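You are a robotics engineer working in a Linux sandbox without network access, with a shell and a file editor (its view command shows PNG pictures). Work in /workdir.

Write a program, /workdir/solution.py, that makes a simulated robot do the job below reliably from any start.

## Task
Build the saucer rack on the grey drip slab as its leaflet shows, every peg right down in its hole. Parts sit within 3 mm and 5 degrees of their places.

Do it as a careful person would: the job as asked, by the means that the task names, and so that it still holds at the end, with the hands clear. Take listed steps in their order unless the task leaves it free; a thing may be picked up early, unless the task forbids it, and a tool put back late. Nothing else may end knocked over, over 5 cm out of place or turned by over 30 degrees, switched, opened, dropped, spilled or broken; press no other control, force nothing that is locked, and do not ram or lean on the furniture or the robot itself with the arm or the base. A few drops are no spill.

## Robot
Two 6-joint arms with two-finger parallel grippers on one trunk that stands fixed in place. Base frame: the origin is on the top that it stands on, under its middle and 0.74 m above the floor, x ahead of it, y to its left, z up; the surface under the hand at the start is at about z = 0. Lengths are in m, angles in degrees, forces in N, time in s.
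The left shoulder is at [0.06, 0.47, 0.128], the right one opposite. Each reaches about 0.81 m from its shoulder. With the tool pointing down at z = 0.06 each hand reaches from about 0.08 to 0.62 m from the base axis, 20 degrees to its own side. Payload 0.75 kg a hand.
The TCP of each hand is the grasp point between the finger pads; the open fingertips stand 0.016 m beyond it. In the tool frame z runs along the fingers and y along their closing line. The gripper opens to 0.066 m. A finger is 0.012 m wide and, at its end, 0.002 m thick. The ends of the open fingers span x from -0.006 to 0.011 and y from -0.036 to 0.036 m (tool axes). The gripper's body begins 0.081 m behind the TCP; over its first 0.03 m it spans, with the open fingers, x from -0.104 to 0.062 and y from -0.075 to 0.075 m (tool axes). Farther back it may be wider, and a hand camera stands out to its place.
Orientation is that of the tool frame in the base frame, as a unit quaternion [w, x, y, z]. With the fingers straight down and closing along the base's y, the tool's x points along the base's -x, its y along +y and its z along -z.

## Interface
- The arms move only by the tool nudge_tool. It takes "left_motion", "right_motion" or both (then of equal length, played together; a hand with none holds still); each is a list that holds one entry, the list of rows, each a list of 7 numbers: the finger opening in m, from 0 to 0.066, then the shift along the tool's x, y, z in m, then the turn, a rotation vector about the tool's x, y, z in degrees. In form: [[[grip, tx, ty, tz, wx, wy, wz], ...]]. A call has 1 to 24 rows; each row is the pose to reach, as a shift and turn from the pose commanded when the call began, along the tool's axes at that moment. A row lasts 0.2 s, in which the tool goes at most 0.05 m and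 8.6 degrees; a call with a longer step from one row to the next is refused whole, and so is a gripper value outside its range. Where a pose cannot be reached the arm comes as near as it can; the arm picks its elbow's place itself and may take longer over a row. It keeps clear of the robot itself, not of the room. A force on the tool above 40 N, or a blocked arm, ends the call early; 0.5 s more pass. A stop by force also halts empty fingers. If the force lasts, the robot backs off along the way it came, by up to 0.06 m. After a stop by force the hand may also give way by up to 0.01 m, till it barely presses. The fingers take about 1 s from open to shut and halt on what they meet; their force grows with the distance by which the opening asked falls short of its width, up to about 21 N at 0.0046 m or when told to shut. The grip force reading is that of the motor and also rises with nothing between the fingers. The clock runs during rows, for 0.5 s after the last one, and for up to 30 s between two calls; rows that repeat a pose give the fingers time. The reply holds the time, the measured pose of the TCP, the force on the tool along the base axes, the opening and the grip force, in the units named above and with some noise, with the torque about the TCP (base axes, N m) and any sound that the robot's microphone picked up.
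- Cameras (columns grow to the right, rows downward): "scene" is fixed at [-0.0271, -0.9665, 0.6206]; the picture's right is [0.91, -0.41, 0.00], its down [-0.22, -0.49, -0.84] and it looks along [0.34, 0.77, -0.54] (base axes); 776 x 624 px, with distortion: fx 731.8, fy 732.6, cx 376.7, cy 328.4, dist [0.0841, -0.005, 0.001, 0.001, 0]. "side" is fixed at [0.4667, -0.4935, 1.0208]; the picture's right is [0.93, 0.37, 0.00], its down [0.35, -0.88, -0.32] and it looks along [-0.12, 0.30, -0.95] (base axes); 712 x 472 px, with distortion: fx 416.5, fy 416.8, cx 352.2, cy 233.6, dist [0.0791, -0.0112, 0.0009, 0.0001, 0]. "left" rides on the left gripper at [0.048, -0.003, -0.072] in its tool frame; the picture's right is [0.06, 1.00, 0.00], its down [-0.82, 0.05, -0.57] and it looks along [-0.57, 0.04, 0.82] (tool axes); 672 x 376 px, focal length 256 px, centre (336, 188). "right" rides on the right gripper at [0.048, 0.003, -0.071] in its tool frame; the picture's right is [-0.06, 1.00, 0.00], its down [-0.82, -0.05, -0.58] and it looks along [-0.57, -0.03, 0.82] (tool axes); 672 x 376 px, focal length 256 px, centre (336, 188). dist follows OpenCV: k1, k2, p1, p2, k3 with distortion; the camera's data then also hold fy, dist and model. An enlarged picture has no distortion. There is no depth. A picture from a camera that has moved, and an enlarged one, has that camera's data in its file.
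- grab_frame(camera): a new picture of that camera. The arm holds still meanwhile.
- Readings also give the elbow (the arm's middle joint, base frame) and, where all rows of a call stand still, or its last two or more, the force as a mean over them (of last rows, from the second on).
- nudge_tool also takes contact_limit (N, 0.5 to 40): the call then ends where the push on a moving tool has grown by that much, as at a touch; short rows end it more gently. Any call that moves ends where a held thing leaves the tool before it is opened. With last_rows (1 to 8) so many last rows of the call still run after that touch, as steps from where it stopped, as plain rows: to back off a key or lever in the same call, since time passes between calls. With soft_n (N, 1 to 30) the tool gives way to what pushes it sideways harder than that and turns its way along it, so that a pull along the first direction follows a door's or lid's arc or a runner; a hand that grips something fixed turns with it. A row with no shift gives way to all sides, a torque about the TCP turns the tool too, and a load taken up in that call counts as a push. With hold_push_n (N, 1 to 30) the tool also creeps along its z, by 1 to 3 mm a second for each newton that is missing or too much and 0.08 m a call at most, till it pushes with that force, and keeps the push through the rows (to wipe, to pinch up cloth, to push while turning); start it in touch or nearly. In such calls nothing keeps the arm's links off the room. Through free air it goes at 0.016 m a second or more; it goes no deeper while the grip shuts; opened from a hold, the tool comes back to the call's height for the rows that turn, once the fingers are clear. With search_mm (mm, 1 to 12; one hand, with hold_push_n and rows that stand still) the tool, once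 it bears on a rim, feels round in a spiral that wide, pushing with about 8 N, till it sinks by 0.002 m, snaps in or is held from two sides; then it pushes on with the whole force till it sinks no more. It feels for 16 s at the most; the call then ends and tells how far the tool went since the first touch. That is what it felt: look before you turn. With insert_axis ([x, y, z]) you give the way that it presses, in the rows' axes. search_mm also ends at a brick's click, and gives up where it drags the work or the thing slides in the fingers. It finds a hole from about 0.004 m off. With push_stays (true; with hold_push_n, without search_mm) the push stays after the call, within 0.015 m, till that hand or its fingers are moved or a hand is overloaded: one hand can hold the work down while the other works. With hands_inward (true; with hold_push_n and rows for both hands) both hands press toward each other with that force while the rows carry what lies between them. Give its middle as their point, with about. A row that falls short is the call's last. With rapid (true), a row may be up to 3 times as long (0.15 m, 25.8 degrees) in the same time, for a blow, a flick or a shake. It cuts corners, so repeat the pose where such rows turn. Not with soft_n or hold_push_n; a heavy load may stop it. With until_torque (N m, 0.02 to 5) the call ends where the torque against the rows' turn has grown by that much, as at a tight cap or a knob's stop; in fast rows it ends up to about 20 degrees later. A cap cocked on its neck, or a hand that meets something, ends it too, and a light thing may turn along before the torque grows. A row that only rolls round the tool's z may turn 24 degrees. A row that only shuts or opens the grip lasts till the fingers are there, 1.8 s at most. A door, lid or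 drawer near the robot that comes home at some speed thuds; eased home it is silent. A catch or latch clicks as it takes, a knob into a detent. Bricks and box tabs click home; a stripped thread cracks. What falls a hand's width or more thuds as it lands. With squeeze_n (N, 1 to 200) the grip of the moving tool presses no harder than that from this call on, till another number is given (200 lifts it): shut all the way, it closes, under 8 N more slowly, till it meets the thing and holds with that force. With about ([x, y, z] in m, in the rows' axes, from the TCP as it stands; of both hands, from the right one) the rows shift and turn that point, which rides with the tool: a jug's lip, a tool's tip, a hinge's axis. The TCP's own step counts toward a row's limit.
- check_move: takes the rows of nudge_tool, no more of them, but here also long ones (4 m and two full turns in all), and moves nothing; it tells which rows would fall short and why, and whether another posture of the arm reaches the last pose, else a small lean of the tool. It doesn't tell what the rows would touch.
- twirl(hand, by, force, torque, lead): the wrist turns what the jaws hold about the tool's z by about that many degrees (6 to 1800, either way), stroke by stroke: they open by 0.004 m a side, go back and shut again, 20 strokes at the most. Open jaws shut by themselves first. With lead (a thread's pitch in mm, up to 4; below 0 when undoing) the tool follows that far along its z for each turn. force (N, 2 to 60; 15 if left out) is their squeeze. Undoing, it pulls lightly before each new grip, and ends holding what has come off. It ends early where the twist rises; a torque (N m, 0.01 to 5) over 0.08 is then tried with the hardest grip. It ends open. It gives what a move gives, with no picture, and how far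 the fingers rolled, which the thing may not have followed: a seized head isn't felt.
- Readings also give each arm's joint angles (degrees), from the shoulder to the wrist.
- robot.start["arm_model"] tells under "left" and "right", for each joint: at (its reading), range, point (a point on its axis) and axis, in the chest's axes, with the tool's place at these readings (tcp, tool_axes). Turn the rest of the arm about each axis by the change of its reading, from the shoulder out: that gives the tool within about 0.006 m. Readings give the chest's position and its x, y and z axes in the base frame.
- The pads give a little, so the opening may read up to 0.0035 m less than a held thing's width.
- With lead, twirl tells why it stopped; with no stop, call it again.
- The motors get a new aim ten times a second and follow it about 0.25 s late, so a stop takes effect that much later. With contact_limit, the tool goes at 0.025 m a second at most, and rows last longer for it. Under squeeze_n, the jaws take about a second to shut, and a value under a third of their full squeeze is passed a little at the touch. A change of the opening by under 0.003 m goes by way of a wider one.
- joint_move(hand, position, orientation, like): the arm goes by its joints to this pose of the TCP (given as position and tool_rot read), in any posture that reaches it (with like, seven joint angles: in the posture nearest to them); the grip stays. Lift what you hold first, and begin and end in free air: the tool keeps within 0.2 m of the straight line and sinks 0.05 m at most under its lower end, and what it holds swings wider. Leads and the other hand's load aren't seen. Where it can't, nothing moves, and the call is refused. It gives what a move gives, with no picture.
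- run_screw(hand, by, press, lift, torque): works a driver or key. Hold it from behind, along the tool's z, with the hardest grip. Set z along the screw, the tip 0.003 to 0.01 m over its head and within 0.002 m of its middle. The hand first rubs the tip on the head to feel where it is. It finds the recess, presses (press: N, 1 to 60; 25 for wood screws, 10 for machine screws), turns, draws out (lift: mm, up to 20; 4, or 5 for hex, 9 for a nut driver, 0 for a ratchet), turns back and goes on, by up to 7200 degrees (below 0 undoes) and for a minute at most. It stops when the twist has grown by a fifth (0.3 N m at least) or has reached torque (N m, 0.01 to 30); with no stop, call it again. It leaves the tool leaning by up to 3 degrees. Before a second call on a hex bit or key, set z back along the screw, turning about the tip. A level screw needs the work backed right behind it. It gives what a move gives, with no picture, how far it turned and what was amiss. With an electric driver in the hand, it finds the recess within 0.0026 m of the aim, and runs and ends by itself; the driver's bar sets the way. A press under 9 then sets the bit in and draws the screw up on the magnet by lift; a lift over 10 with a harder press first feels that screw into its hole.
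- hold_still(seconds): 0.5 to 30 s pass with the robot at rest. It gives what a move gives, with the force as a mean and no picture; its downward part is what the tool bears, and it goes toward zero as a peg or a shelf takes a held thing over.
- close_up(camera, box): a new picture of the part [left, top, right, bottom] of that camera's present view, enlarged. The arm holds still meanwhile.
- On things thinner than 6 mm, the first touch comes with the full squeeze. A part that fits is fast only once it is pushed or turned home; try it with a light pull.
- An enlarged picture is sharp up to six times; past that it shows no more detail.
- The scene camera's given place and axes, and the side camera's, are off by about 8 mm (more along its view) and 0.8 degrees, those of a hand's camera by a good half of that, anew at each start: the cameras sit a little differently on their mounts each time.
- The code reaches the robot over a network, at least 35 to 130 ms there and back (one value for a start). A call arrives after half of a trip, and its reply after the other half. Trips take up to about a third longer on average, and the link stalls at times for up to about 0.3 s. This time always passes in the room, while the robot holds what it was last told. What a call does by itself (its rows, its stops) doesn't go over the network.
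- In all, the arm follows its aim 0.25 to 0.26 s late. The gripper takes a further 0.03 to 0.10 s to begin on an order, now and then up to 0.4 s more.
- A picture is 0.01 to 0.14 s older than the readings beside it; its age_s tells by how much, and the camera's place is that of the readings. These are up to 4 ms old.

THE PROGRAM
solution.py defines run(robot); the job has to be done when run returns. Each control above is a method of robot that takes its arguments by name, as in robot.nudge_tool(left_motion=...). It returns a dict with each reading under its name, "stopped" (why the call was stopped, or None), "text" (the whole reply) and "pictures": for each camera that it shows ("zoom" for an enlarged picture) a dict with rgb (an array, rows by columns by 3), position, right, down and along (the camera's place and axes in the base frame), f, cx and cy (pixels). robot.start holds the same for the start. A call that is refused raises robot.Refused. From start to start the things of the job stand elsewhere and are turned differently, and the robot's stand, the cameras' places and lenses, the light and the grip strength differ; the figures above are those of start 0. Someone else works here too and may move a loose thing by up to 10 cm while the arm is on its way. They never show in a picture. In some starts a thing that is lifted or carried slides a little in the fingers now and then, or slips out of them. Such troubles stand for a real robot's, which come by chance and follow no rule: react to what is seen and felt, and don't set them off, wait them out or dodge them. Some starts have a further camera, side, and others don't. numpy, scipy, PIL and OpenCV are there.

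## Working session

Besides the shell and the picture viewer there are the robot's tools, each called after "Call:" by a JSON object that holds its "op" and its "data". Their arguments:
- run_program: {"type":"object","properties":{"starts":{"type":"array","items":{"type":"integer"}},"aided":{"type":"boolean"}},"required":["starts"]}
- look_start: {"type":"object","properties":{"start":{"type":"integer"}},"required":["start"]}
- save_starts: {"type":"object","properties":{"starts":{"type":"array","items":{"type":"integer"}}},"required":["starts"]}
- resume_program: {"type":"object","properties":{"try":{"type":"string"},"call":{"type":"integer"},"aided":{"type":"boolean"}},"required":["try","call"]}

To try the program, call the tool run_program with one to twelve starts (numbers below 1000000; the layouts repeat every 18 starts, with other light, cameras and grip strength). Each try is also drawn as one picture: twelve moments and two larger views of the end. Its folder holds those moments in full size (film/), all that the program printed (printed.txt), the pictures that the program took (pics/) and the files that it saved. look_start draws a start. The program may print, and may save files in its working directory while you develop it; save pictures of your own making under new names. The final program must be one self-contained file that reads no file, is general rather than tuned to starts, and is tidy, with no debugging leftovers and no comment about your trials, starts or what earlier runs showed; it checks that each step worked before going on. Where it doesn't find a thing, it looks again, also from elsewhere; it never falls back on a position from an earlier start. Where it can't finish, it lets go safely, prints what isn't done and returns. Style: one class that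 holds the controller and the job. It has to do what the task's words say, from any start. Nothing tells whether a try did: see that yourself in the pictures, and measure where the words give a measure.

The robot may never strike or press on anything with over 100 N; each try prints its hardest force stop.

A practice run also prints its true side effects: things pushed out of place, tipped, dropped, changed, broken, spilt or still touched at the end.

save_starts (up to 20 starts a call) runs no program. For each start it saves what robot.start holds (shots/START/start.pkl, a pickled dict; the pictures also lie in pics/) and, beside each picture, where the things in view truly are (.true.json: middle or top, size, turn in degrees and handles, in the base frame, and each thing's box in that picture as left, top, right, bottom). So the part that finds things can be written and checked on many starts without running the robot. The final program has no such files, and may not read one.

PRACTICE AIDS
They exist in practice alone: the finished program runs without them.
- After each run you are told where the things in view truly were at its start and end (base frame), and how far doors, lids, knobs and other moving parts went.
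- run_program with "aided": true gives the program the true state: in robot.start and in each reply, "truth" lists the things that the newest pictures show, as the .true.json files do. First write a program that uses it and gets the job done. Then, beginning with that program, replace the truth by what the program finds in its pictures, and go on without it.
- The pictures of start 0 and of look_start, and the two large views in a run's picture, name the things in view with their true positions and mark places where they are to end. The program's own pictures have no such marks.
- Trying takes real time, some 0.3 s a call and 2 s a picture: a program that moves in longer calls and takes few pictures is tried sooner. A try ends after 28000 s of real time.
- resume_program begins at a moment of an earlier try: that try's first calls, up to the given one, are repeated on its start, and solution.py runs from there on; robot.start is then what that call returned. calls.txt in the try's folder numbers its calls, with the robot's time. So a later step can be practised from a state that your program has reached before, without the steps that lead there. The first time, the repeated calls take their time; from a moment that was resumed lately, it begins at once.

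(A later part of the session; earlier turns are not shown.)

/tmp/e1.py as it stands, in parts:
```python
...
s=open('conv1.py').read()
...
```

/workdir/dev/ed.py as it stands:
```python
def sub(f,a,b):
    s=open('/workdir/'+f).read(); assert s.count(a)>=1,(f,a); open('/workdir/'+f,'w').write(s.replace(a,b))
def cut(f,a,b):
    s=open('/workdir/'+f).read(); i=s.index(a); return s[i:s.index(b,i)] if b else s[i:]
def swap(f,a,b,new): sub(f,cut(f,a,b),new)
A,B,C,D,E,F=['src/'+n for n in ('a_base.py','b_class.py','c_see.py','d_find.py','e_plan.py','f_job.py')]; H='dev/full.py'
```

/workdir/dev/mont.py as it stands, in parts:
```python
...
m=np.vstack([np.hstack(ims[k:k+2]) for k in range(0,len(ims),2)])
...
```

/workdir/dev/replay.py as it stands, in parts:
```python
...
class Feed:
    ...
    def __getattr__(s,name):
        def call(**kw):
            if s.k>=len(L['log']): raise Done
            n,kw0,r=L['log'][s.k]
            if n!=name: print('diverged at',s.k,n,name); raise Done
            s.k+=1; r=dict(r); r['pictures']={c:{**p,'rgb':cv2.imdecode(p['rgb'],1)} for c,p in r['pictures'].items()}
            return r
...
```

```bash
cd /workdir; for d in runs/014_start108 runs/014_start113 runs/014_start119 runs/014_start125; do echo "== $d"; grep -nE "LETTING|PRINT (Set|Giv|Not)|FORGET|NEW (rail|bar|cup)|JUMP|SEARCH|RELAY|READY|PUT_ASIDE|LAY_DOWN|LIFT_OUT|IN_THE|insert False|Traceback|PICK right (cup|bar|rail)|PICK left" $d/trace.txt | sed 's/  */ /g' | cut -c1-140 | awk 'NR>6' | head -60; done
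```

```text
== runs/014_start108
93: 42.8 c25 PICK right rail#9 [381.6 -183.7 -0.0] pitch 0 [0.0 0.0 9.0] yaw 0 cost 0.7 real 139
130: 115.5 c54 PICK right rail#8 [450.0 -224.2 -0.0] pitch 0 [0.0 0.0 9.0] yaw 0 cost 0.7 real 259
141: 127.4 c62 LETTING GO rail [ 0.31 -0.16 0.09]
143: 133.3 c63 PRINT Setback: the rail has left the fingers.
146: 136.4 c65 FORGET rail#8 [240.6 -158.3 62.0]
148: 140.4 c67 SEARCH real 305
172: 184.2 c90 NEW rail#23 in None [374.0 -174.0 0.0 0.0 0.0 97.5]
184: 184.2 c90 FORGET rail#23 [373.2 -173.9 0.0]
242: 252.9 c114 NEW rail#24 in None [374.0 -174.0 0.0 0.0 0.0 97.5]
265: 252.9 c114 FORGET rail#24 [373.4 -174.2 0.0]
290: 252.9 c114 PRINT Setback: no rail is within reach.
293: 286.1 c116 SEARCH real 591
317: 328.1 c139 NEW rail#25 in None [374.0 -174.0 0.0 0.0 0.0 97.5]
329: 328.1 c139 FORGET rail#25 [373.2 -173.9 0.0]
354: 328.1 c139 NEW rail#26 in None [366.2 -174.5 12.1 -52.9 45.5 -75.1]
367: 328.1 c139 RELAY real 682
390: 328.1 c139 IN_THE_WAY real 688
392: 328.1 c139 LIFT_OUT real 688
394: 328.1 c139 PICK right rail#26 [365.2 -174.6 14.4] pitch 10 [-45.0 -9.1 8.9] yaw -180 cost 9.8 real 688
400: 369.4 c145 FORGET rail#26 [365.3 -174.6 14.2]
402: 369.4 c145 PRINT Setback: the rail is not where it should be.
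405: 375.4 c148 SEARCH real 723
429: 419.9 c172 NEW rail#27 in None [374.0 -172.0 0.0 0.0 0.0 97.5]
441: 419.9 c172 FORGET rail#27 [373.8 -173.7 0.0]
505: 491.9 c196 NEW rail#28 in None [374.0 -172.0 0.0 0.0 0.0 97.5]
528: 491.9 c196 FORGET rail#28 [373.8 -174.0 0.0]
553: 491.9 c196 NEW rail#29 in None [364.9 -174.9 9.3 -69.2 61.0 -65.7]
577: 491.9 c196 RELAY real 924
620: 491.9 c196 IN_THE_WAY real 931
622: 491.9 c196 LIFT_OUT real 931
624: 491.9 c196 PICK right rail#29 [364.3 -175.1 10.6] pitch 0 [0.0 -9.0 8.9] yaw -180 cost 6.2 real 931
635: 540.3 c206 PUT_ASIDE real 974
636: 540.3 c206 LAY_DOWN real 974
640: 551.7 c210 FORGET rail#29 [301.2 -459.3 9.1]
642: 554.1 c211 SEARCH real 994
666: 597.6 c234 NEW rail#30 in None [300.0 -460.0 0.0 0.0 0.0 135.0]
679: 597.6 c234 PICK right rail#30 [299.9 -460.3 0.0] pitch 0 [20.0 0.0 9.0] yaw 180 cost 0.9 real 1053
792: 722.5 c315 insert False [0.0 0.0] feet [1.2 1.2 17.3]
895: 818.1 c389 insert False [0.0 0.0] feet [-1.1 0.5 18.2]
1157:1072.9 c580 PICK right bar#10 [504.8 -510.9 -0.1] pitch 0 [0.0 0.0 7.5] yaw 180 cost 0.2 real 1769
1172:1091.9 c592 LETTING GO bar [ 0.51 -0.51 0.13]
1174:1096.6 c593 PRINT Setback: the bar has left the fingers.
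1177:1099.7 c595 FORGET bar#10 [500.0 -505.6 157.7]
1179:1103.1 c597 SEARCH real 1800
1203:1146.2 c620 NEW bar#31 in None [500.0 -506.0 0.0 0.0 0.0 160.0]
1217:1146.2 c620 PICK right bar#31 [499.3 -506.8 -0.0] pitch 0 [15.0 0.0 7.5] yaw 180 cost 0.5 real 1858
1243:1190.9 c640 insert False [0.0 0.0] feet [-0.4 2.0 11.6 -0.2 2.1 12.0]
1272:1221.8 c660 PICK right bar#11 [376.8 -417.6 -0.3] pitch 0 [0.0 0.0 7.5] yaw 0 cost 0.3 real 1978
1304:1260.9 c683 PICK right cup#22 [153.9 -270.9 0.7] pitch 0 [0.0 0.0 62.0] yaw -120 cost 0.1 real 2047
1313:1276.7 c691 PRINT Setback: the right arm was stopped: stopped in row 8 (right hand): the held thing left the tool; the commanded pose i
1316:1279.9 c693 FORGET cup#22 [156.1 -269.9 36.4]
1318:1283.9 c695 SEARCH real 2071
1352:1326.9 c718 NEW cup#32 in None [151.4 -274.5 1.5 0.0 0.1 -170.8]
1365:1326.9 c718 PICK right cup#32 [151.1 -274.3 1.0] pitch 0 [0.0 0.0 50.0] yaw -120 cost 0.4 real 2131
1376:1353.9 c726 LETTING GO cup [ 0.15 -0.27 0.19]
1378:1359.9 c727 PRINT Setback: the cup has left the fingers.
1381:1363.0 c729 FORGET cup#32 [185.8 -235.1 148.4]
1383:1364.6 c730 SEARCH real 2173
1407:1407.3 c753 NEW cup#33 in None [162.0 -326.0 0.0 0.0 0.0 0.0]
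1419:1407.3 c753 FORGET cup#33 [162.1 -327.0 -0.0]
== runs/014_start113
75: 41.5 c24 PICK right rail#9 [129.3 -268.4 -0.0] pitch 0 [0.0 0.0 9.0] yaw 0 cost 0.6 real 113
88: 76.1 c34 slip gain 5.5 [0.0 0.0 -5.0 0.0 -18.0 -0.0] JUMP
99: 84.3 c38 slip gain 15.3 [0.0 0.0 -4.0 0.0 -14.0 -0.0] JUMP
117: 102.7 c50 PICK right rail#8 [452.6 -118.1 -0.0] pitch 0 [0.0 0.0 9.0] yaw 0 cost 0.6 real 229
129: 116.1 c59 LETTING GO rail [ 0.31 -0.17 0.09]
131: 122.0 c60 PRINT Setback: the rail has left the fingers.
134: 125.2 c62 FORGET rail#8 [251.5 -211.9 64.1]
136: 129.3 c64 SEARCH real 275
160: 173.7 c87 NEW rail#23 in None [392.0 -160.0 0.0 0.0 0.0 80.0]
173: 173.7 c87 PICK right rail#23 [391.6 -159.6 0.0] pitch 0 [20.0 0.0 9.0] yaw 0 cost 0.9 real 364
445: 460.3 c284 insert False [0.0 0.0] feet [1.3 0.8 16.7]
635: 650.0 c422 PICK right bar#12 [481.8 -549.4 -0.1] pitch 0 [0.0 0.0 7.5] yaw 180 cost 0.2 real 1247
669: 693.4 c447 PICK right bar#11 [390.6 -388.9 -0.1] pitch 0 [0.0 0.0 7.5] yaw 0 cost 0.3 real 1309
680: 707.9 c455 LETTING GO bar [ 0.39 -0.38 0.13]
682: 712.9 c456 PRINT Setback: the bar has left the fingers.
685: 716.0 c458 FORGET bar#11 [389.0 -389.3 161.3]
687: 719.5 c460 SEARCH real 1331
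711: 763.4 c483 NEW bar#24 in None [392.0 -388.0 0.0 0.0 0.0 87.5]
724: 763.4 c483 PICK right bar#24 [391.5 -388.3 -0.0] pitch 0 [15.0 0.0 7.5] yaw 0 cost 0.6 real 1377
762: 822.9 c513 PICK right cup#10 [289.0 -530.0 0.1] pitch 0 [0.0 0.0 62.0] yaw -15 cost 0.1 real 1438
774: 837.1 c522 LETTING GO cup [ 0.31 -0.48 0.13]
776: 843.6 c523 PRINT Setback: the cup has left the fingers.
779: 846.8 c525 FORGET cup#10 [305.3 -437.3 53.5]
781: 850.8 c527 SEARCH real 1461
805: 893.5 c550 NEW cup#25 in None [254.0 -480.0 0.0 0.0 0.0 0.0]
817: 893.5 c550 FORGET cup#25 [253.6 -480.4 -0.0]
826: 893.5 c550 NEW cup#26 in None [204.1 -444.1 31.0 96.9 29.0 60.0]
839: 893.5 c550 PICK right cup#26 [203.5 -445.0 27.5] pitch -35 [0.0 0.0 62.0] yaw 60 cost 2.3 real 1513
860: 943.6 c567 insert False [0.0 0.0] feet [0.7 0.2 5.4]
876: 958.3 c577 insert False [-0.4 -0.1] feet [2.2 -0.4 5.4]
891: 971.2 c586 insert False [-0.8 0.1] feet [2.9 -0.7 5.3]
907: 985.5 c596 insert False [-1.6 0.4] feet [2.0 -2.0 5.3]
923: 998.2 c605 insert False [0.1 0.8] feet [10.3 -11.2 5.9]
938:1011.9 c614 insert False [-0.8 -0.1] feet [0.3 -0.5 5.5]
954:1025.9 c624 insert False [-0.5 1.0] feet [-0.1 0.9 6.0]
960:1028.6 c626 PRINT Setback: the cup does not go into its place.
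963:1034.8 c629 PUT_ASIDE real 1737
975:1043.9 c636 insert False [0.0 0.0] feet [-1.5 1.2 3.4]
990:1055.5 c645 insert False [0.7 -0.6] feet [-2.0 -0.3 3.7]
1005:1067.5 c654 insert False [0.8 -0.2] feet [-1.7 -0.9 3.8]
1020:1079.2 c663 insert False [-0.1 0.4] feet [-3.8 -0.4 3.5]
1040:1096.5 c676 FORGET cup#26 [293.6 -463.6 -0.4]
1043:1100.9 c678 SEARCH real 1853
1067:1143.0 c701 NEW cup#27 in None [292.0 -468.0 0.0 0.0 0.0 0.0]
1079:1143.0 c701 FORGET cup#27 [291.6 -465.2 -0.0]
1086:1143.0 c701 NEW cup#28 in None [291.4 -464.7 79.6 34.6 -176.6 0.1]
1099:1143.0 c701 RELAY real 1918
1102:1143.0 c701 IN_THE_WAY real 1918
1104:1143.0 c701 PRINT Setback: no cup is within reach.
1108:1161.2 c703 RELAY real 1932
1111:1161.2 c703 IN_THE_WAY real 1932
1113:1161.2 c703 PRINT Setback: no cup is within reach.
1117:1164.5 c705 RELAY real 1935
1120:1164.5 c705 IN_THE_WAY real 1935
1122:1164.5 c705 PRINT Setback: no cup is within reach.
1125:1167.8 c707 SEARCH real 1938
1150:1208.5 c730 RELAY real 1989
1153:1208.5 c730 IN_THE_WAY real 1989
1155:1208.5 c730 PRINT Setback: no cup is within reach.
1159:1215.5 c732 RELAY real 1995
== runs/014_start119
74: 44.9 c25 PICK right rail#8 [407.3 -136.7 -0.0] pitch 0 [0.0 0.0 9.0] yaw 0 cost 0.7 real 117
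78: 72.2 c29 FORGET rail#8 [407.3 -136.7 -0.0]
80: 72.2 c29 PRINT Setback: the rail is not where it should be.
83: 78.2 c32 SEARCH real 152
107: 122.5 c56 NEW rail#23 in None [392.0 -202.0 0.0 0.0 0.0 85.0]
121: 122.5 c56 PICK right rail#23 [391.6 -202.6 -0.0] pitch 0 [20.0 0.0 9.0] yaw 0 cost 1.0 real 233
152: 165.2 c79 PICK right rail#9 [461.8 -194.1 -0.0] pitch 0 [0.0 0.0 9.0] yaw 0 cost 0.7 real 313
163: 177.2 c87 LETTING GO rail [ 0.35 -0.16 0.09]
165: 183.0 c88 PRINT Setback: the rail has left the fingers.
168: 186.1 c90 FORGET rail#9 [260.1 -157.9 65.0]
170: 190.1 c92 SEARCH real 355
194: 234.2 c115 NEW rail#24 in None [394.0 -164.0 0.0 0.0 0.0 90.0]
207: 234.2 c115 PICK right rail#24 [393.3 -164.8 -0.0] pitch 0 [0.0 0.0 9.0] yaw 0 cost 1.2 real 434
314: 348.3 c190 insert False [0.0 0.0] feet [1.4 1.0 17.1]
419: 452.2 c267 insert False [0.0 0.0] feet [2.0 2.6 18.1]
520: 555.1 c343 insert False [0.0 0.0] feet [3.0 2.4 17.7]
703: 730.5 c474 PICK right bar#12 [432.4 -434.0 -0.2] pitch 0 [0.0 0.0 7.5] yaw 180 cost 0.3 real 1343
739: 775.6 c501 PICK right bar#11 [500.5 -248.7 -0.1] pitch 0 [0.0 0.0 7.5] yaw 0 cost 0.3 real 1397
751: 790.9 c510 LETTING GO bar [ 0.5 -0.25 0.16]
753: 795.9 c511 PRINT Setback: the bar has left the fingers.
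756: 799.0 c513 FORGET bar#11 [492.8 -244.5 161.6]
758: 802.4 c515 SEARCH real 1415
782: 846.0 c538 NEW bar#25 in None [500.0 -248.0 0.0 0.0 0.0 90.0]
795: 846.0 c538 PICK right bar#25 [500.3 -248.5 -0.0] pitch 0 [15.0 0.0 7.5] yaw 0 cost 0.6 real 1465
832: 904.3 c567 PICK right cup#10 [306.8 -442.9 -0.0] pitch 0 [0.0 0.0 62.0] yaw 0 cost 0.1 real 1526
844: 918.1 c576 LETTING GO cup [ 0.31 -0.39 0.13]
846: 924.5 c577 PRINT Setback: the cup has left the fingers.
849: 927.6 c579 FORGET cup#10 [302.4 -350.0 52.9]
851: 931.6 c581 SEARCH real 1549
875: 973.7 c604 NEW cup#26 in None [514.0 -438.0 0.0 0.0 0.0 0.0]
887: 973.7 c604 FORGET cup#26 [514.0 -438.1 -0.0]
929:1032.2 c628 NEW cup#27 in None [514.0 -438.0 0.0 0.0 0.0 0.0]
952:1032.2 c628 FORGET cup#27 [514.0 -438.2 -0.0]
961:1032.2 c628 PRINT Setback: no cup is within reach.
964:1056.3 c630 SEARCH real 1689
988:1098.3 c653 NEW cup#28 in None [514.0 -438.0 0.0 0.0 0.0 0.0]
1000:1098.3 c653 FORGET cup#28 [514.0 -438.1 -0.0]
1042:1153.8 c677 NEW cup#29 in None [514.0 -438.0 0.0 0.0 0.0 0.0]
1065:1153.8 c677 FORGET cup#29 [514.0 -438.2 -0.0]
1076:1153.8 c677 PRINT Setback: no cup is within reach.
1079:1179.7 c679 SEARCH real 1858
1103:1221.5 c702 NEW cup#30 in None [514.0 -438.0 0.0 0.0 0.0 0.0]
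1115:1221.5 c702 FORGET cup#30 [514.0 -438.1 -0.0]
1157:1279.8 c726 NEW cup#31 in None [514.0 -438.0 0.0 0.0 0.0 0.0]
1180:1279.8 c726 FORGET cup#31 [514.0 -438.2 -0.0]
1187:1279.8 c726 PRINT Setback: no cup is within reach.
1190:1303.6 c728 SEARCH real 2016
1214:1345.5 c751 NEW cup#32 in None [514.0 -438.0 0.0 0.0 0.0 0.0]
1226:1345.5 c751 FORGET cup#32 [514.0 -438.0 -0.0]
1268:1403.7 c775 NEW cup#33 in None [514.0 -438.0 0.0 0.0 0.0 0.0]
1291:1403.7 c775 FORGET cup#33 [514.0 -438.1 -0.0]
1300:1403.7 c775 PRINT Setback: no cup is within reach.
1303:1428.3 c777 SEARCH real 2174
1327:1470.3 c800 NEW cup#34 in None [514.0 -440.0 0.0 0.0 0.0 0.0]
1339:1470.3 c800 FORGET cup#34 [514.0 -440.0 -0.0]
1381:1528.6 c824 NEW cup#35 in None [514.0 -438.0 0.0 0.0 0.0 0.0]
1404:1528.6 c824 FORGET cup#35 [521.6 -439.1 -0.0]
1413:1528.6 c824 PRINT Setback: no cup is within reach.
1416:1556.8 c826 SEARCH real 2351
1440:1598.7 c849 NEW cup#36 in None [514.0 -438.0 0.0 0.0 0.0 0.0]
== runs/014_start125
73: 43.4 c25 PICK right rail#8 [455.7 -253.5 -0.0] pitch 0 [0.0 0.0 9.0] yaw 0 cost 0.7 real 110
110: 104.7 c53 PICK right rail#9 [381.7 -249.8 -0.0] pitch 0 [0.0 0.0 9.0] yaw 0 cost 0.7 real 218
121: 116.0 c61 LETTING GO rail [ 0.33 -0.24 0.09]
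123: 121.4 c62 PRINT Setback: the rail has left the fingers.
126: 124.5 c64 FORGET rail#9 [240.0 -251.5 64.1]
128: 128.7 c66 SEARCH real 256
152: 172.9 c89 NEW rail#23 in None [364.0 -248.0 0.0 0.0 0.0 90.0]
164: 172.9 c89 FORGET rail#23 [364.2 -247.9 0.0]
189: 172.9 c89 NEW rail#24 in None [357.5 -248.2 11.5 50.7 49.8 78.2]
202: 172.9 c89 RELAY real 354
225: 172.9 c89 IN_THE_WAY real 362
227: 172.9 c89 LIFT_OUT real 362
229: 172.9 c89 PICK right rail#24 [357.6 -248.3 11.0] pitch 0 [45.0 -9.0 8.9] yaw 0 cost 9.4 real 363
233: 209.8 c93 FORGET rail#24 [357.6 -248.3 11.0]
235: 209.8 c93 PRINT Setback: the rail is not where it should be.
238: 215.7 c96 SEARCH real 410
262: 260.5 c120 NEW rail#25 in None [364.0 -248.0 0.0 0.0 0.0 90.0]
274: 260.5 c120 FORGET rail#25 [364.1 -247.6 0.0]
299: 260.5 c120 NEW rail#26 in None [357.4 -248.2 10.9 51.1 50.3 78.0]
312: 260.5 c120 RELAY real 510
335: 260.5 c120 IN_THE_WAY real 515
337: 260.5 c120 LIFT_OUT real 516
339: 260.5 c120 PICK right rail#26 [357.5 -248.2 10.9] pitch 0 [20.0 -9.0 8.9] yaw 0 cost 9.1 real 516
353: 311.5 c133 PUT_ASIDE real 579
354: 311.5 c133 LAY_DOWN real 579
357: 322.5 c136 PRINT Setback: the right arm was stopped: out of reach.
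360: 328.2 c139 PUT_ASIDE real 608
361: 328.2 c139 LAY_DOWN real 608
365: 337.1 c142 FORGET rail#26 [450.0 -129.7 8.5]
367: 339.5 c143 SEARCH real 623
391: 394.1 c168 NEW rail#27 in None [452.0 -130.0 0.0 0.0 0.0 90.0]
404: 394.1 c168 PICK right rail#27 [452.2 -130.5 -0.0] pitch 0 [20.0 0.0 9.0] yaw 0 cost 0.9 real 686
668: 665.2 c357 insert False [0.0 0.0] feet [-1.5 -0.1 17.9]
687: 680.0 c370 insert False [0.8 0.0] feet [2.1 1.0 17.6]
877: 871.1 c508 PICK right bar#12 [255.1 -503.5 -0.2] pitch 0 [0.0 0.0 7.5] yaw 0 cost 0.2 real 1452
913: 917.5 c535 PICK right bar#11 [423.8 -426.1 -0.1] pitch 0 [0.0 0.0 7.5] yaw -180 cost 0.2 real 1507
925: 931.8 c544 LETTING GO bar [ 0.42 -0.42 0.17]
927: 937.0 c545 PRINT Setback: the bar has left the fingers.
930: 940.1 c547 FORGET bar#11 [393.5 -382.7 161.6]
932: 943.5 c549 SEARCH real 1527
956: 986.0 c572 NEW bar#28 in None [404.0 -458.0 0.0 0.0 0.0 152.5]
969: 986.0 c572 PICK right bar#28 [403.1 -457.1 -0.0] pitch 0 [15.0 0.0 7.5] yaw -180 cost 0.5 real 1568
1006:1038.7 c600 PICK right cup#10 [545.2 -569.4 0.0] pitch 0 [0.0 0.0 62.0] yaw -15 cost 0.1 real 1639
1018:1053.4 c609 LETTING GO cup [ 0.54 -0.55 0.14]
1020:1059.1 c610 PRINT Setback: the cup has left the fingers.
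1023:1062.3 c612 FORGET cup#10 [479.8 -489.5 82.9]
1025:1066.1 c614 SEARCH real 1669
1049:1109.1 c637 NEW cup#29 in None [450.0 -592.0 0.0 0.0 0.0 0.0]
1061:1109.1 c637 FORGET cup#29 [449.7 -592.9 0.0]
1070:1109.1 c637 NEW cup#30 in None [423.9 -590.3 27.1 94.4 57.7 101.5]
1083:1109.1 c637 PICK right cup#30 [424.0 -590.5 26.9] pitch -45 [0.0 0.0 62.0] yaw 45 cost 2.9 real 1732
1108:1159.8 c658 insert False [0.0 0.0] feet [-0.7 0.3 6.1]
1131:1180.8 c673 FORGET cup#30 [273.2 -408.0 12.1]
1133:1180.8 c673 PRINT Setback: the cup is not where it should be.
1136:1186.8 c676 SEARCH real 1850
1160:1229.0 c699 NEW cup#31 in None [274.0 -412.0 0.0 0.0 0.0 0.0]
1172:1229.0 c699 FORGET cup#31 [273.9 -408.4 0.0]
1181:1229.0 c699 NEW cup#32 in None [273.6 -408.1 91.1 -12.4 -179.0 1.6]
1194:1229.0 c699 RELAY real 1916
1197:1229.0 c699 IN_THE_WAY real 1916
```

```bash
cd /workdir; for d in runs/014_start110 runs/014_start116 runs/014_start122; do echo "== $d"; grep -nE "LETTING|PRINT (Set|Giv|Not)|FORGET|NEW (rail|bar|cup|short|tall)|JUMP|SEARCH|RELAY|READY|PUT_ASIDE|LAY_DOWN|LIFT_OUT|IN_THE|insert False|Traceback|PICK" $d/trace.txt | sed 's/  */ /g' | cut -c1-110 | awk 'NR>16' | grep -v "PICK right \(short\|tall\).*cost [01]\." | head -48; done
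```

```text
== runs/014_start110
76: 43.1 c25 PICK right rail#9 [407.8 -237.1 -0.0] pitch 0 [0.0 0.0 9.0] yaw 0 cost 0.7 real 117
110: 101.8 c51 PICK right rail#8 [476.2 -267.6 -0.0] pitch 0 [0.0 0.0 9.0] yaw 0 cost 0.7 real 219
121: 113.7 c59 LETTING GO rail [ 0.43 -0.24 0.09]
123: 118.9 c60 PRINT Setback: the rail has left the fingers.
126: 122.1 c62 FORGET rail#8 [324.0 -212.8 71.8]
128: 126.1 c64 SEARCH real 261
152: 169.9 c87 NEW rail#23 in None [466.0 -262.0 0.0 0.0 0.0 87.5]
165: 169.9 c87 PICK right rail#23 [465.2 -261.9 0.0] pitch 0 [20.0 0.0 9.0] yaw 0 cost 1.0 real 346
186: 206.8 c104 PRINT Setback: the rail has left the fingers.
189: 210.0 c106 FORGET rail#23 [249.7 -213.4 29.2]
191: 210.7 c107 SEARCH real 412
215: 255.6 c131 NEW rail#24 in None [254.0 -214.0 0.0 0.0 0.0 90.0]
228: 255.6 c131 PICK right rail#24 [253.2 -212.7 0.0] pitch 0 [0.0 0.0 18.5] yaw 0 cost 4.1 real 494
232: 272.4 c135 FORGET rail#24 [252.8 -212.5 0.0]
234: 272.4 c135 PRINT Setback: the rail is not where it should be.
237: 278.5 c138 SEARCH real 523
261: 322.2 c161 NEW rail#25 in None [254.0 -216.0 0.0 0.0 0.0 90.0]
439: 482.2 c276 PICK right rail#25 [253.7 -212.1 0.1] pitch 0 [0.0 0.0 18.5] yaw 180 cost 4.6 real 876
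443: 489.6 c279 FORGET rail#25 [253.7 -212.1 0.1]
445: 489.6 c279 PRINT Setback: the rail is not where it should be.
448: 495.6 c282 SEARCH real 889
472: 539.3 c305 FORGET short peg#17 [250.4 -174.6 12.1]
473: 539.3 c305 NEW rail#26 in None [254.0 -214.0 0.0 0.0 0.0 90.0]
563: 649.6 c354 insert False [0.0 0.0] feet [1.9 -1.3 16.8]
576: 659.0 c362 slip gain 19.4 [-0.0 -0.0 4.0 0.0 0.0 0.0] JUMP
587: 668.4 c370 slip gain 5.8 [0.0 -0.0 -3.0 0.0 0.0 0.0] JUMP
590: 668.4 c371 insert False [-0.8 0.6] feet [2.7 5.5 13.1]
615: 688.1 c389 insert False [-0.8 -0.8] feet [2.6 5.6 15.3]
642: 709.3 c408 insert False [-1.6 -0.8] feet [4.1 3.2 15.5]
663: 725.8 c423 insert False [0.1 -0.8] feet [0.9 1.2 17.1]
684: 742.6 c438 insert False [-0.4 -1.6] feet [0.9 -0.6 16.8]
705: 759.2 c453 insert False [-0.7 0.3] feet [0.1 3.0 17.6]
712: 762.2 c456 PRINT Setback: the short peg does not go into its place.
715: 768.7 c459 PUT_ASIDE real 1388
742: 795.5 c480 SEARCH real 1418
844: 946.5 c551 insert False [0.0 0.0] feet [1.0 -2.3 17.1]
849: 950.3 c553 slip gain 8.8 [-0.0 0.0 3.0 -0.0 11.0 0.0] JUMP
851: 950.3 c553 slip gain 8.9 [-0.0 0.0 3.0 -0.0 11.0 0.0] JUMP
871: 973.7 c568 insert False [-0.5 0.8] feet [-0.4 3.1 17.3]
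892: 997.8 c584 slip gain 15.6 [0.0 0.0 3.0 0.0 0.0 0.0] JUMP
895: 997.8 c585 insert False [-0.1 -0.8] feet [1.9 0.5 17.7]
899:1001.0 c587 slip gain 15.6 [0.0 0.0 2.0 -0.0 -1.0 -0.0] JUMP
918:1016.0 c601 insert False [-1.6 -0.6] feet [-0.4 0.8 16.9]
940:1033.1 c617 insert False [0.2 -0.7] feet [1.4 2.4 17.4]
960:1047.2 c631 insert False [-0.6 -1.6] feet [0.5 1.0 17.1]
979:1060.3 c644 insert False [-0.5 0.1] feet [1.3 2.1 17.2]
986:1063.1 c647 PRINT Setback: the short peg does not go into its place.
989:1069.3 c650 PUT_ASIDE real 1852
== runs/014_start116
77: 42.7 c25 PICK right rail#9 [394.9 -186.1 -0.0] pitch 0 [0.0 0.0 9.0] yaw 0 cost 0.7 real 114
109: 97.3 c49 PICK right rail#8 [461.3 -302.4 -0.0] pitch 0 [0.0 0.0 9.0] yaw 0 cost 0.7 real 203
117: 109.4 c56 PRINT Setback: the right arm was stopped: stopped in row 8 (right hand): the held thing left th
120: 112.5 c58 FORGET rail#8 [461.4 -302.5 35.4]
122: 116.4 c60 SEARCH real 235
146: 160.7 c84 NEW rail#23 in None [464.0 -302.0 0.0 0.0 0.0 87.5]
159: 160.7 c84 PICK right rail#23 [462.9 -302.6 -0.0] pitch 0 [20.0 0.0 9.0] yaw 0 cost 1.0 real 318
171: 185.9 c94 LETTING GO rail [ 0.27 -0.15 0.08]
173: 192.1 c95 PRINT Setback: the rail has left the fingers.
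176: 195.2 c97 FORGET rail#23 [241.6 -165.2 59.8]
178: 199.1 c99 SEARCH real 373
202: 242.4 c122 NEW rail#24 in None [346.0 -202.0 0.0 0.0 0.0 85.0]
214: 242.4 c122 FORGET rail#24 [341.1 -201.8 0.0]
245: 242.4 c122 NEW rail#25 in None [328.5 -194.3 29.6 0.1 0.0 88.3]
258: 242.4 c122 PICK right rail#25 [328.4 -194.3 29.9] pitch 0 [0.0 0.0 9.0] yaw 0 cost 1.5 real 474
326: 342.1 c171 insert False [0.0 0.0] feet [1.0 1.4 17.4]
347: 358.7 c186 insert False [-0.5 -0.7] feet [0.6 1.0 17.0]
727: 722.6 c459 PICK right bar#12 [234.2 -455.2 -0.1] pitch 0 [0.0 0.0 7.5] yaw 0 cost 0.2 real 1313
762: 767.0 c485 PICK right bar#11 [325.3 -394.7 -0.3] pitch 0 [0.0 0.0 7.5] yaw 180 cost 0.2 real 1365
775: 783.3 c495 LETTING GO bar [ 0.32 -0.28 0.18]
777: 789.7 c496 PRINT Setback: the bar has left the fingers.
780: 792.8 c498 FORGET bar#11 [284.7 -195.6 157.8]
782: 796.1 c500 SEARCH real 1386
806: 837.3 c523 NEW bar#26 in None [344.0 -334.0 0.0 0.0 0.0 40.0]
819: 837.3 c523 RELAY real 1433
822: 837.3 c523 PRINT Setback: no bar is within reach.
825: 849.7 c525 SEARCH real 1439
850: 890.2 c548 RELAY real 1480
853: 890.2 c548 PRINT Setback: no bar is within reach.
857: 898.0 c550 RELAY real 1485
860: 898.0 c550 PRINT Setback: no bar is within reach.
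864: 901.4 c552 RELAY real 1487
867: 901.4 c552 PRINT Setback: no bar is within reach.
870: 904.8 c554 SEARCH real 1489
895: 945.1 c577 RELAY real 1528
898: 945.1 c577 PRINT Setback: no bar is within reach.
902: 952.3 c579 RELAY real 1531
905: 952.3 c579 PRINT Setback: no bar is within reach.
909: 955.7 c581 RELAY real 1533
912: 955.7 c581 PRINT Setback: no bar is within reach.
915: 959.0 c583 SEARCH real 1535
940: 999.0 c606 RELAY real 1571
943: 999.0 c606 PRINT Setback: no bar is within reach.
949:1008.7 c609 PRINT Not in place: bar, cup.
== runs/014_start122
73: 42.8 c25 PICK right rail#9 [383.7 -232.1 -0.0] pitch 0 [0.0 0.0 9.0] yaw 0 cost 0.7 real 110
106: 99.2 c49 PICK right rail#8 [451.9 -173.6 -0.0] pitch 0 [0.0 0.0 9.0] yaw 0 cost 0.7 real 206
117: 110.9 c57 LETTING GO rail [ 0.33 -0.15 0.09]
119: 116.6 c58 PRINT Setback: the rail has left the fingers.
122: 119.7 c60 FORGET rail#8 [249.7 -159.2 63.6]
124: 123.6 c62 SEARCH real 248
148: 167.6 c85 NEW rail#23 in None [378.0 -150.0 0.0 0.0 0.0 92.5]
161: 167.6 c85 PICK right rail#23 [376.7 -149.9 -0.0] pitch 0 [20.0 0.0 9.0] yaw 0 cost 0.9 real 332
435: 462.5 c289 insert False [0.0 0.0] feet [1.3 -0.8 17.8]
576: 599.5 c391 insert False [0.0 0.0] feet [1.0 0.7 17.0]
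598: 619.5 c407 insert False [-0.5 -0.3] feet [0.1 0.9 17.1]
669: 688.6 c459 PICK right bar#12 [384.6 -400.0 -0.2] pitch 0 [0.0 0.0 7.5] yaw 0 cost 0.2 real 1308
705: 733.3 c486 PICK right bar#11 [521.0 -467.1 -0.1] pitch -25 [0.0 0.0 7.5] yaw -180 cost 1.1 real 1372
717: 748.1 c495 LETTING GO bar [ 0.43 -0.33 0.22]
719: 754.5 c496 PRINT Setback: the bar has left the fingers.
722: 757.6 c498 FORGET bar#11 [348.4 -256.8 187.0]
724: 759.2 c499 SEARCH real 1392
748: 800.3 c522 NEW bar#24 in None [414.0 -358.0 0.0 0.0 0.0 135.0]
761: 800.3 c522 PICK right bar#24 [413.9 -358.7 -0.0] pitch 0 [0.0 0.0 7.5] yaw -180 cost 0.3 real 1433
801: 859.9 c553 PICK right cup#10 [269.0 -482.8 0.1] pitch 0 [0.0 0.0 62.0] yaw 0 cost 0.1 real 1501
815: 878.0 c564 LETTING GO cup [ 0.29 -0.44 0.13]
817: 884.2 c565 PRINT Setback: the cup has left the fingers.
820: 887.3 c567 FORGET cup#10 [291.0 -389.0 54.2]
822: 891.3 c569 SEARCH real 1527
885: 986.9 c616 PRINT Setback: no cup is within reach.
888:1001.9 c618 SEARCH real 1636
955:1098.2 c665 PRINT Setback: no cup is within reach.
958:1109.7 c667 SEARCH real 1771
1025:1205.7 c714 PRINT Setback: no cup is within reach.
1028:1221.1 c716 SEARCH real 1914
1093:1317.2 c763 PRINT Setback: no cup is within reach.
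1096:1332.2 c765 SEARCH real 2053
1159:1426.8 c812 PRINT Setback: no cup is within reach.
1162:1441.7 c814 SEARCH real 2185
1227:1539.1 c861 PRINT Setback: no cup is within reach.
1230:1555.1 c863 SEARCH real 2330
1299:1651.6 c910 PRINT Setback: no cup is within reach.
1302:1668.0 c912 SEARCH real 2437
1363:1762.7 c959 PRINT Setback: no cup is within reach.
1369:1783.0 c962 PRINT Not in place: cup.
```

```bash
cd /workdir; cat > /tmp/drops.py <<'EOF'
import re,glob
for f in sorted(glob.glob('runs/01[0-4]_*/trace.txt')):
    L=open(f).read().split('\n'); forced=False; last=None; lift=None
    for i,l in enumerate(L):
        if ' PICK ' in l: last=l; forced=False
        if 'grip 0.0' in l: lift=l
        if 'LETTING GO' in l: forced=True
        if 'PRINT Setback' in l and ('left the' in l) and not forced:
            fg=[x for x in L[i:i+6] if 'FORGET' in x]
            print(f.split('/')[1], re.sub(' +',' ',last)[:75],'| grip',lift[:7],'| drop',l[:7],l[-110:][:70] if 'row' in l else 'gap', '|',re.sub(' +',' ',fg[0])[12:] if fg else '')
        if 'JUMP' in l and last and not 'peg' in last: print('   slide',f.split('/')[1],last.split()[4],'grip',lift[:7],re.sub(' +',' ',l))
EOF
python3 /tmp/drops.py
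```

```text
   slide 010_start41 rail#9 grip   71.6   73.8 c34 slip gain 6.7 [-0.0 -0.0 -3.0 -0.0 -6.0 0.0] JUMP
   slide 010_start41 rail#9 grip   71.6   77.7 c36 slip gain 15.5 [0.0 -0.0 -2.0 -0.0 -13.0 0.0] JUMP
   slide 010_start46 bar#12 grip  661.0   671.4 c461 slip gain 7.6 [2.0 -0.0 0.0 -0.0 -3.0 0.0] JUMP
   slide 010_start46 bar#12 grip  661.0   683.8 c468 slip gain 28.1 [6.0 -0.0 -3.0 0.0 2.0 -0.0] JUMP
   slide 010_start46 bar#12 grip  661.0   690.0 c472 slip gain 5.0 [4.0 0.0 -3.0 -0.0 -1.0 0.0] JUMP
011_start55  664.1 c468 PICK right cup#10 [107.6 -271.6 -0.0] pitch 0 [0.0 0.0 62.0] ya | grip  677.0  | drop  683.5  ped: stopped in row 15 (right hand): the held thing left the tool; the | FORGET cup#10 [288.9 -173.7 157.4]
011_start63  44.6 c25 PICK right rail#9 [371.8 -193.3 -0.0] pitch 0 [0.0 0.0 9.0] yaw 0 | grip   69.8  | drop   72.2  pped: stopped in row 8 (right hand): the held thing left the tool; the | RGET rail#9 [369.0 -194.6 31.9]
   slide 011_start63 bar#12 grip  662.0   669.7 c442 slip gain 52.9 [-4.0 -0.0 3.0 -0.0 -14.0 -0.0] JUMP
011_start63  830.5 c534 PICK right bar#11 [360.7 -399.9 0.0] pitch -25 [15.0 0.0 7.5] y | grip  839.2  | drop  844.6  ped: stopped in row 10 (right hand): the held thing left the tool; the | FORGET bar#11 [358.0 -388.5 154.4]
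013_start104  125.9 c65 PICK right rail#8 [452.3 -174.9 -0.1] pitch 0 [0.0 0.0 9.0] yaw  | grip  137.3  | drop  143.1  ped: stopped in row 13 (right hand): the held thing left the tool; the | ORGET rail#8 [256.3 -155.0 66.0]
014_start108 1260.9 c683 PICK right cup#22 [153.9 -270.9 0.7] pitch 0 [0.0 0.0 62.0] yaw | grip 1273.7  | drop 1276.7  pped: stopped in row 8 (right hand): the held thing left the tool; the | FORGET cup#22 [156.1 -269.9 36.4]
014_start110  169.9 c87 PICK right rail#23 [465.2 -261.9 0.0] pitch 0 [20.0 0.0 9.0] yaw | grip  196.0  | drop  206.8  gap | FORGET rail#23 [249.7 -213.4 29.2]
   slide 014_start113 rail#9 grip   73.9   76.1 c34 slip gain 5.5 [0.0 0.0 -5.0 0.0 -18.0 -0.0] JUMP
   slide 014_start113 rail#9 grip   73.9   84.3 c38 slip gain 15.3 [0.0 0.0 -4.0 0.0 -14.0 -0.0] JUMP
014_start116  97.3 c49 PICK right rail#8 [461.3 -302.4 -0.0] pitch 0 [0.0 0.0 9.0] yaw 0 | grip  106.8  | drop  109.4  pped: stopped in row 8 (right hand): the held thing left the tool; the | ORGET rail#8 [461.4 -302.5 35.4]
```

```bash
cd /workdir; sed -n 108,135p runs/014_start116/trace.txt | cut -c1-170; sed -n 165,190p runs/014_start110/trace.txt | cut -c1-200
```

```text
  97.3 c49     plan right rail#8 slab#5 0.70
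  97.3 c49   PICK right rail#8 [461.3 -302.4 -0.0] pitch 0 [0.0 0.0 9.0] yaw 0 cost 0.7 real 203
 101.0 c50       travel right [461.4 -300.4 65.0] err [-1.7 1.8 0.0] gap 34.3
 101.0 c51       look20  
 103.0 c52       go z50 err [0.5 -0.7 -1.2] [-0.3 0.2 -0.2] F [1.1 0.7 1.7] gap 34.3
 103.0 c53       look21  
 105.2 c54       go z20 err [0.3 0.1 0.2] [-0.0 -0.2 -0.3] F [0.7 0.8 1.6] gap 34.3
 106.8 c55       grip 0.0 gap 21.6 26.0
 109.4 c56     !! go_straight the right arm was stopped: stopped in row 8 (right hand): the held thing left the tool; the commanded pose is now the measured one
 109.4 c56   PRINT Setback: the right arm was stopped: stopped in row 8 (right hand): the held thing left the tool; the commanded pose is now the measured one.
 109.4 c56   RECOVER real 226
 111.0 c57   RECOVER real 228
 112.5 c58     FORGET rail#8 [461.4 -302.5 35.4]
 114.1 c59       grip 0.012 gap 11.9 0.1
 116.4 c60   SEARCH real 235
 118.5 c61       grip 0.066 gap 65.9 0.0
 124.7 c63       travel right [240.0 -210.0 310.0] err [-1.8 -0.7 -0.1] gap 65.9
 127.7 c65       travel right [220.0 -50.0 280.0] err [-0.4 1.8 -3.1] gap 65.9
 131.0 c67       travel right [330.0 -40.0 270.0] err [-1.4 0.5 -1.0] gap 65.9
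 134.1 c69       travel right [280.0 -150.0 270.0] err [-0.5 -1.7 0.4] gap 65.9
 137.0 c71       travel right [220.0 -300.0 280.0] err [-2.3 -1.1 1.3] gap 65.9
 141.6 c73       travel right [380.0 -140.0 270.0] err [3.8 1.1 -3.7] gap 65.9
 144.7 c75       travel right [380.0 -300.0 300.0] err [-1.9 -0.8 0.8] gap 65.9
 147.8 c77       travel right [420.0 -480.0 300.0] err [-0.6 -1.4 -3.0] gap 65.9
 152.5 c79       travel right [270.0 -330.0 300.0] err [-1.1 -2.2 1.7] gap 65.9
 157.2 c81       travel right [270.0 -470.0 300.0] err [-1.2 2.5 0.3] gap 65.9
 160.7 c83       travel right [170.0 -220.0 300.0] err [3.5 0.3 -4.5] gap 65.9
 160.7 c84       look22  
 169.9 c87   PICK right rail#23 [465.2 -261.9 0.0] pitch 0 [20.0 0.0 9.0] yaw 0 cost 1.0 real 346
 180.5 c88       grip 0.034100000000000005 gap 34.6 0.0
 186.7 c90       travel right [466.1 -239.9 65.0] err [-1.1 0.8 -1.1] gap 34.6
 186.7 c91       look34  
 188.9 c92       go z50 err [0.3 0.4 0.3] [0.0 -0.3 -0.1] F [0.2 0.1 1.9] gap 34.6
 188.9 c93       look35  
 191.2 c94       go z20 err [0.3 2.7 0.1] [0.4 0.1 -0.1] F [0.1 1.2 1.6] gap 34.6
 192.8 c95       go z20 err [-2.1 0.3 -1.8] [-0.2 0.4 0.1] F [2.5 2.6 0.0] gap 34.6
 194.4 c96       go z20 err [-0.7 0.9 -0.8] [0.1 0.3 0.1] F [-2.0 -0.1 -0.9] gap 34.6
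 196.0 c97       grip 0.0 gap 21.0 28.7
 198.2 c98       go z54 err [-2.1 -0.9 -5.6] [-0.6 1.1 0.0] F [-0.6 0.2 -2.8] gap 21.0
 198.2 c99       look36  HELD 1.00/209 d[-0.0 -0.2 -0.3 -0.2 -0.1 -0.1] sd[0.2 0.2 0.3 0.5 0.1 0.2]
 198.2 c99        slip gain 0.0 [0.0 -0.0 0.0 0.0 0.0 0.0] 
 198.2 c99   PLACE right rail slab#5 [250.3 -214.0 12.1]
 201.9 c100      travel right [250.2 -190.9 80.7] err [2.2 -3.2 -2.0] gap 21.0
 201.9 c101      look37  HELD 1.00/206 d[0.0 0.0 -0.1 0.1 -0.1 0.0] sd[0.2 0.2 0.3 0.4 0.1 0.2]; slab#5 0.48/23 d[0.1 -0.7 -0.5]
 201.9 c101       slip gain 0.0 [0.0 -0.0 0.0 0.0 0.0 0.0] 
 204.4 c102      go z62 err [0.2 -0.3 1.6] [-0.2 -0.5 0.2] F [1.0 0.3 1.2] gap 21.0
 204.4 c103      look38  HELD 1.00/206 d[0.0 0.0 0.0 0.0 0.0 0.0] sd[0.2 0.2 0.3 0.3 0.1 0.2]
 204.4 c103       slip gain 0.0 [0.0 -0.0 0.0 0.0 0.0 0.0] 
 206.8 c104    !! go_straight the rail has left the fingers
 206.8 c104  PRINT Setback: the rail has left the fingers.
 206.8 c104  RECOVER real 407
 208.4 c105  RECOVER real 408
 210.0 c106    FORGET rail#23 [249.7 -213.4 29.2]
 210.7 c107    !! set_grip the right arm was stopped: stopped in row 1 (right hand): the held thing left the tool; the commanded pose is now the measured one
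```

```bash
cd /workdir/dev; python3 - <<'EOF'
from ed import *
sub('dev/replay.py',"if s.k>=len(L['log']): raise Done","if s.k>=min(len(L['log']),int(sys.argv[3]) if len(sys.argv)>3 else 1e9): raise Done")
EOF
grep -n "SEARCH" ../runs/014_start{108,110,113,116,119,122,123,125}/trace.txt | awk '{print $1,$2,$3}' | sed 's/..\/runs\/014_start//; s/trace.txt:[0-9]*://; s/SEARCH//' | awk '{printf "%s ", $0} END {print ""}' | sed 's/[0-9]*\.[0-9] //g' | fold -w 200
```

```text
108/ c0 108/ c67 108/ c116 108/ c148 108/ c211 108/c597  108/c695  108/c730  108/c779  108/c828  108/c877  108/c926  108/c975  108/c1024  110/ c0 110/ c64 110/ c107 110/ c138 110/ c282 110/ c480 110/c
811  110/c1049  110/c1139  113/ c0 113/ c64 113/ c460 113/ c527 113/c678  113/c707  113/c736  116/ c0 116/ c60 116/ c99 116/ c500 116/ c525 116/ c554 116/ c583 119/ c0 119/ c32 119/ c92 119/ c515 119/
 c581 119/c630  119/c679  119/c728  119/c777  119/c826  119/c875  119/c924  122/ c0 122/ c62 122/ c499 122/ c569 122/c618  122/c667  122/c716  122/c765  122/c814  122/c863  122/c912  123/ c0 123/ c40 
123/ c70 123/ c558 123/c622  125/ c0 125/ c66 125/ c96 125/ c143 125/ c549 125/c614  125/c676  125/c705  125/c734  
```

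```bash
cd /workdir/dev; export OMP_NUM_THREADS=1; (for a in "108 780" "113 706" "116 524" "122 617"; do set -- $a; python3 replay.py core014 014_start$1 $2 | tail -1; done > /tmp/ra.txt 2>&1 &); (for a in "125 704" "119 629" "110 281" "123 2000"; do set -- $a; python3 replay.py core014 014_start$1 $2 | tail -1; done > /tmp/rb.txt 2>&1 &); cd ..; cat dev/mont.py; sed -n '839,862p' runs/014_start113/trace.txt | cut -c1-180
```

```text
import sys,cv2,numpy as np
run=sys.argv[1]; ids=[int(a) for a in sys.argv[2:]]
ims=[]
for i in ids:
    im=cv2.imread(f'/workdir/runs/{run}/look{i:03d}.jpg'); cv2.putText(im,str(i),(10,30),0,1,(255,0,255),2); ims.append(im)
if len(ims)%2: ims.append(ims[0]*0)
m=np.vstack([np.hstack(ims[k:k+2]) for k in range(0,len(ims),2)])
cv2.imwrite('/tmp/m.png',m)
 893.5 c550  PICK right cup#26 [203.5 -445.0 27.5] pitch -35 [0.0 0.0 62.0] yaw 60 cost 2.3 real 1513
 918.9 c552      travel right [267.7 -473.9 100.8] err [0.5 3.3 -1.1] gap 65.5
 918.9 c553      look224  rail#23 0.47/62 d[0.0 -0.2 0.7]
 921.1 c554      go z86 err [0.2 1.2 -0.4] [0.4 0.4 0.3] F [0.5 0.2 0.6] gap 65.5
 921.1 c555      look225  rail#23 0.44/54 d[0.3 -0.3 -0.0]
 924.0 c556      go z35 err [0.2 0.6 0.2] [0.2 -0.2 0.1] F [1.7 -0.4 2.2] gap 65.5
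 925.6 c557      grip 0.0 gap 52.4 28.5
 927.8 c558      go z69 err [-0.3 0.8 -0.9] [0.3 0.3 -0.2] F [-0.1 -0.2 -2.1] gap 52.4
 927.8 c559      look226  HELD 0.88/197 d[6.1 5.1 0.2 4.4 -5.7 -1.4] sd[0.5 0.4 0.2 0.3 0.4 0.8]; slab#5 0.44/62 d[-0.1 0.1 0.4]; rail#23 0.33/54 d[0.1 -0.1 0.4]
 927.8 c559       slip gain 0.7 [-0.0 -0.0 -1.0 0.0 -1.0 0.0] 
 927.8 c559  PLACE right cup slab#5 [292.1 -364.4 12.2]
 936.4 c561      travel right [300.6 -366.3 122.6] err [0.5 -0.1 -1.4] gap 52.4
 936.4 c562      look227  HELD 0.85/195 d[-2.9 0.1 -0.1 0.1 2.4 -0.1] sd[0.5 0.3 0.2 0.3 0.4 0.8]
 936.4 c562       slip gain 0.0 [-0.0 -0.0 0.0 0.0 0.0 0.0] 
 939.0 c563      go z104 err [-0.7 -0.7 -0.5] [-0.2 0.3 -0.0] F [0.6 0.6 0.0] gap 52.4
 939.0 c564      look228  HELD 0.89/189 d[-1.9 0.1 -0.1 0.1 1.6 -0.1] sd[0.5 0.3 0.2 0.3 0.4 0.8]
 939.0 c564       slip gain 0.0 [0.0 -0.0 0.0 0.0 0.0 0.0] 
 941.6 c565      go z91 err [0.4 -0.2 0.9] [-0.0 -0.0 -0.0] F [0.9 0.5 0.7] gap 52.4
 943.6 c566      PUSH z82 err [1.2 -0.5 4.9] [0.1 -0.5 -0.1] F [4.8 -0.7 13.2] gap 52.4
 943.6 c567      look229  HELD 0.91/190 d[-1.3 0.1 0.3 0.0 1.2 -0.1] sd[0.5 0.3 0.2 0.3 0.4 0.8]
 943.6 c567       slip gain 0.0 [-0.0 0.0 0.0 0.0 0.0 0.0] 
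 943.6 c567    insert False [0.0 0.0] feet [0.7 0.2 5.4]
 943.6 c567  PRINT The cup has not gone in; trying again.
 946.4 c568      go z114 err [-0.6 -0.5 -1.0] [-0.1 0.3 -0.0] F [-1.7 0.0 -1.8] gap 52.4
```

```bash
cd /workdir; python3 dev/mont.py 014_start113 224 225 226 229; python3 -c "
import cv2; m=cv2.imread('/tmp/m.png'); cv2.imwrite('/tmp/m.png',cv2.resize(m,None,fx=0.75,fy=0.75,interpolation=cv2.INTER_AREA))"
```

```text
(no output)
```

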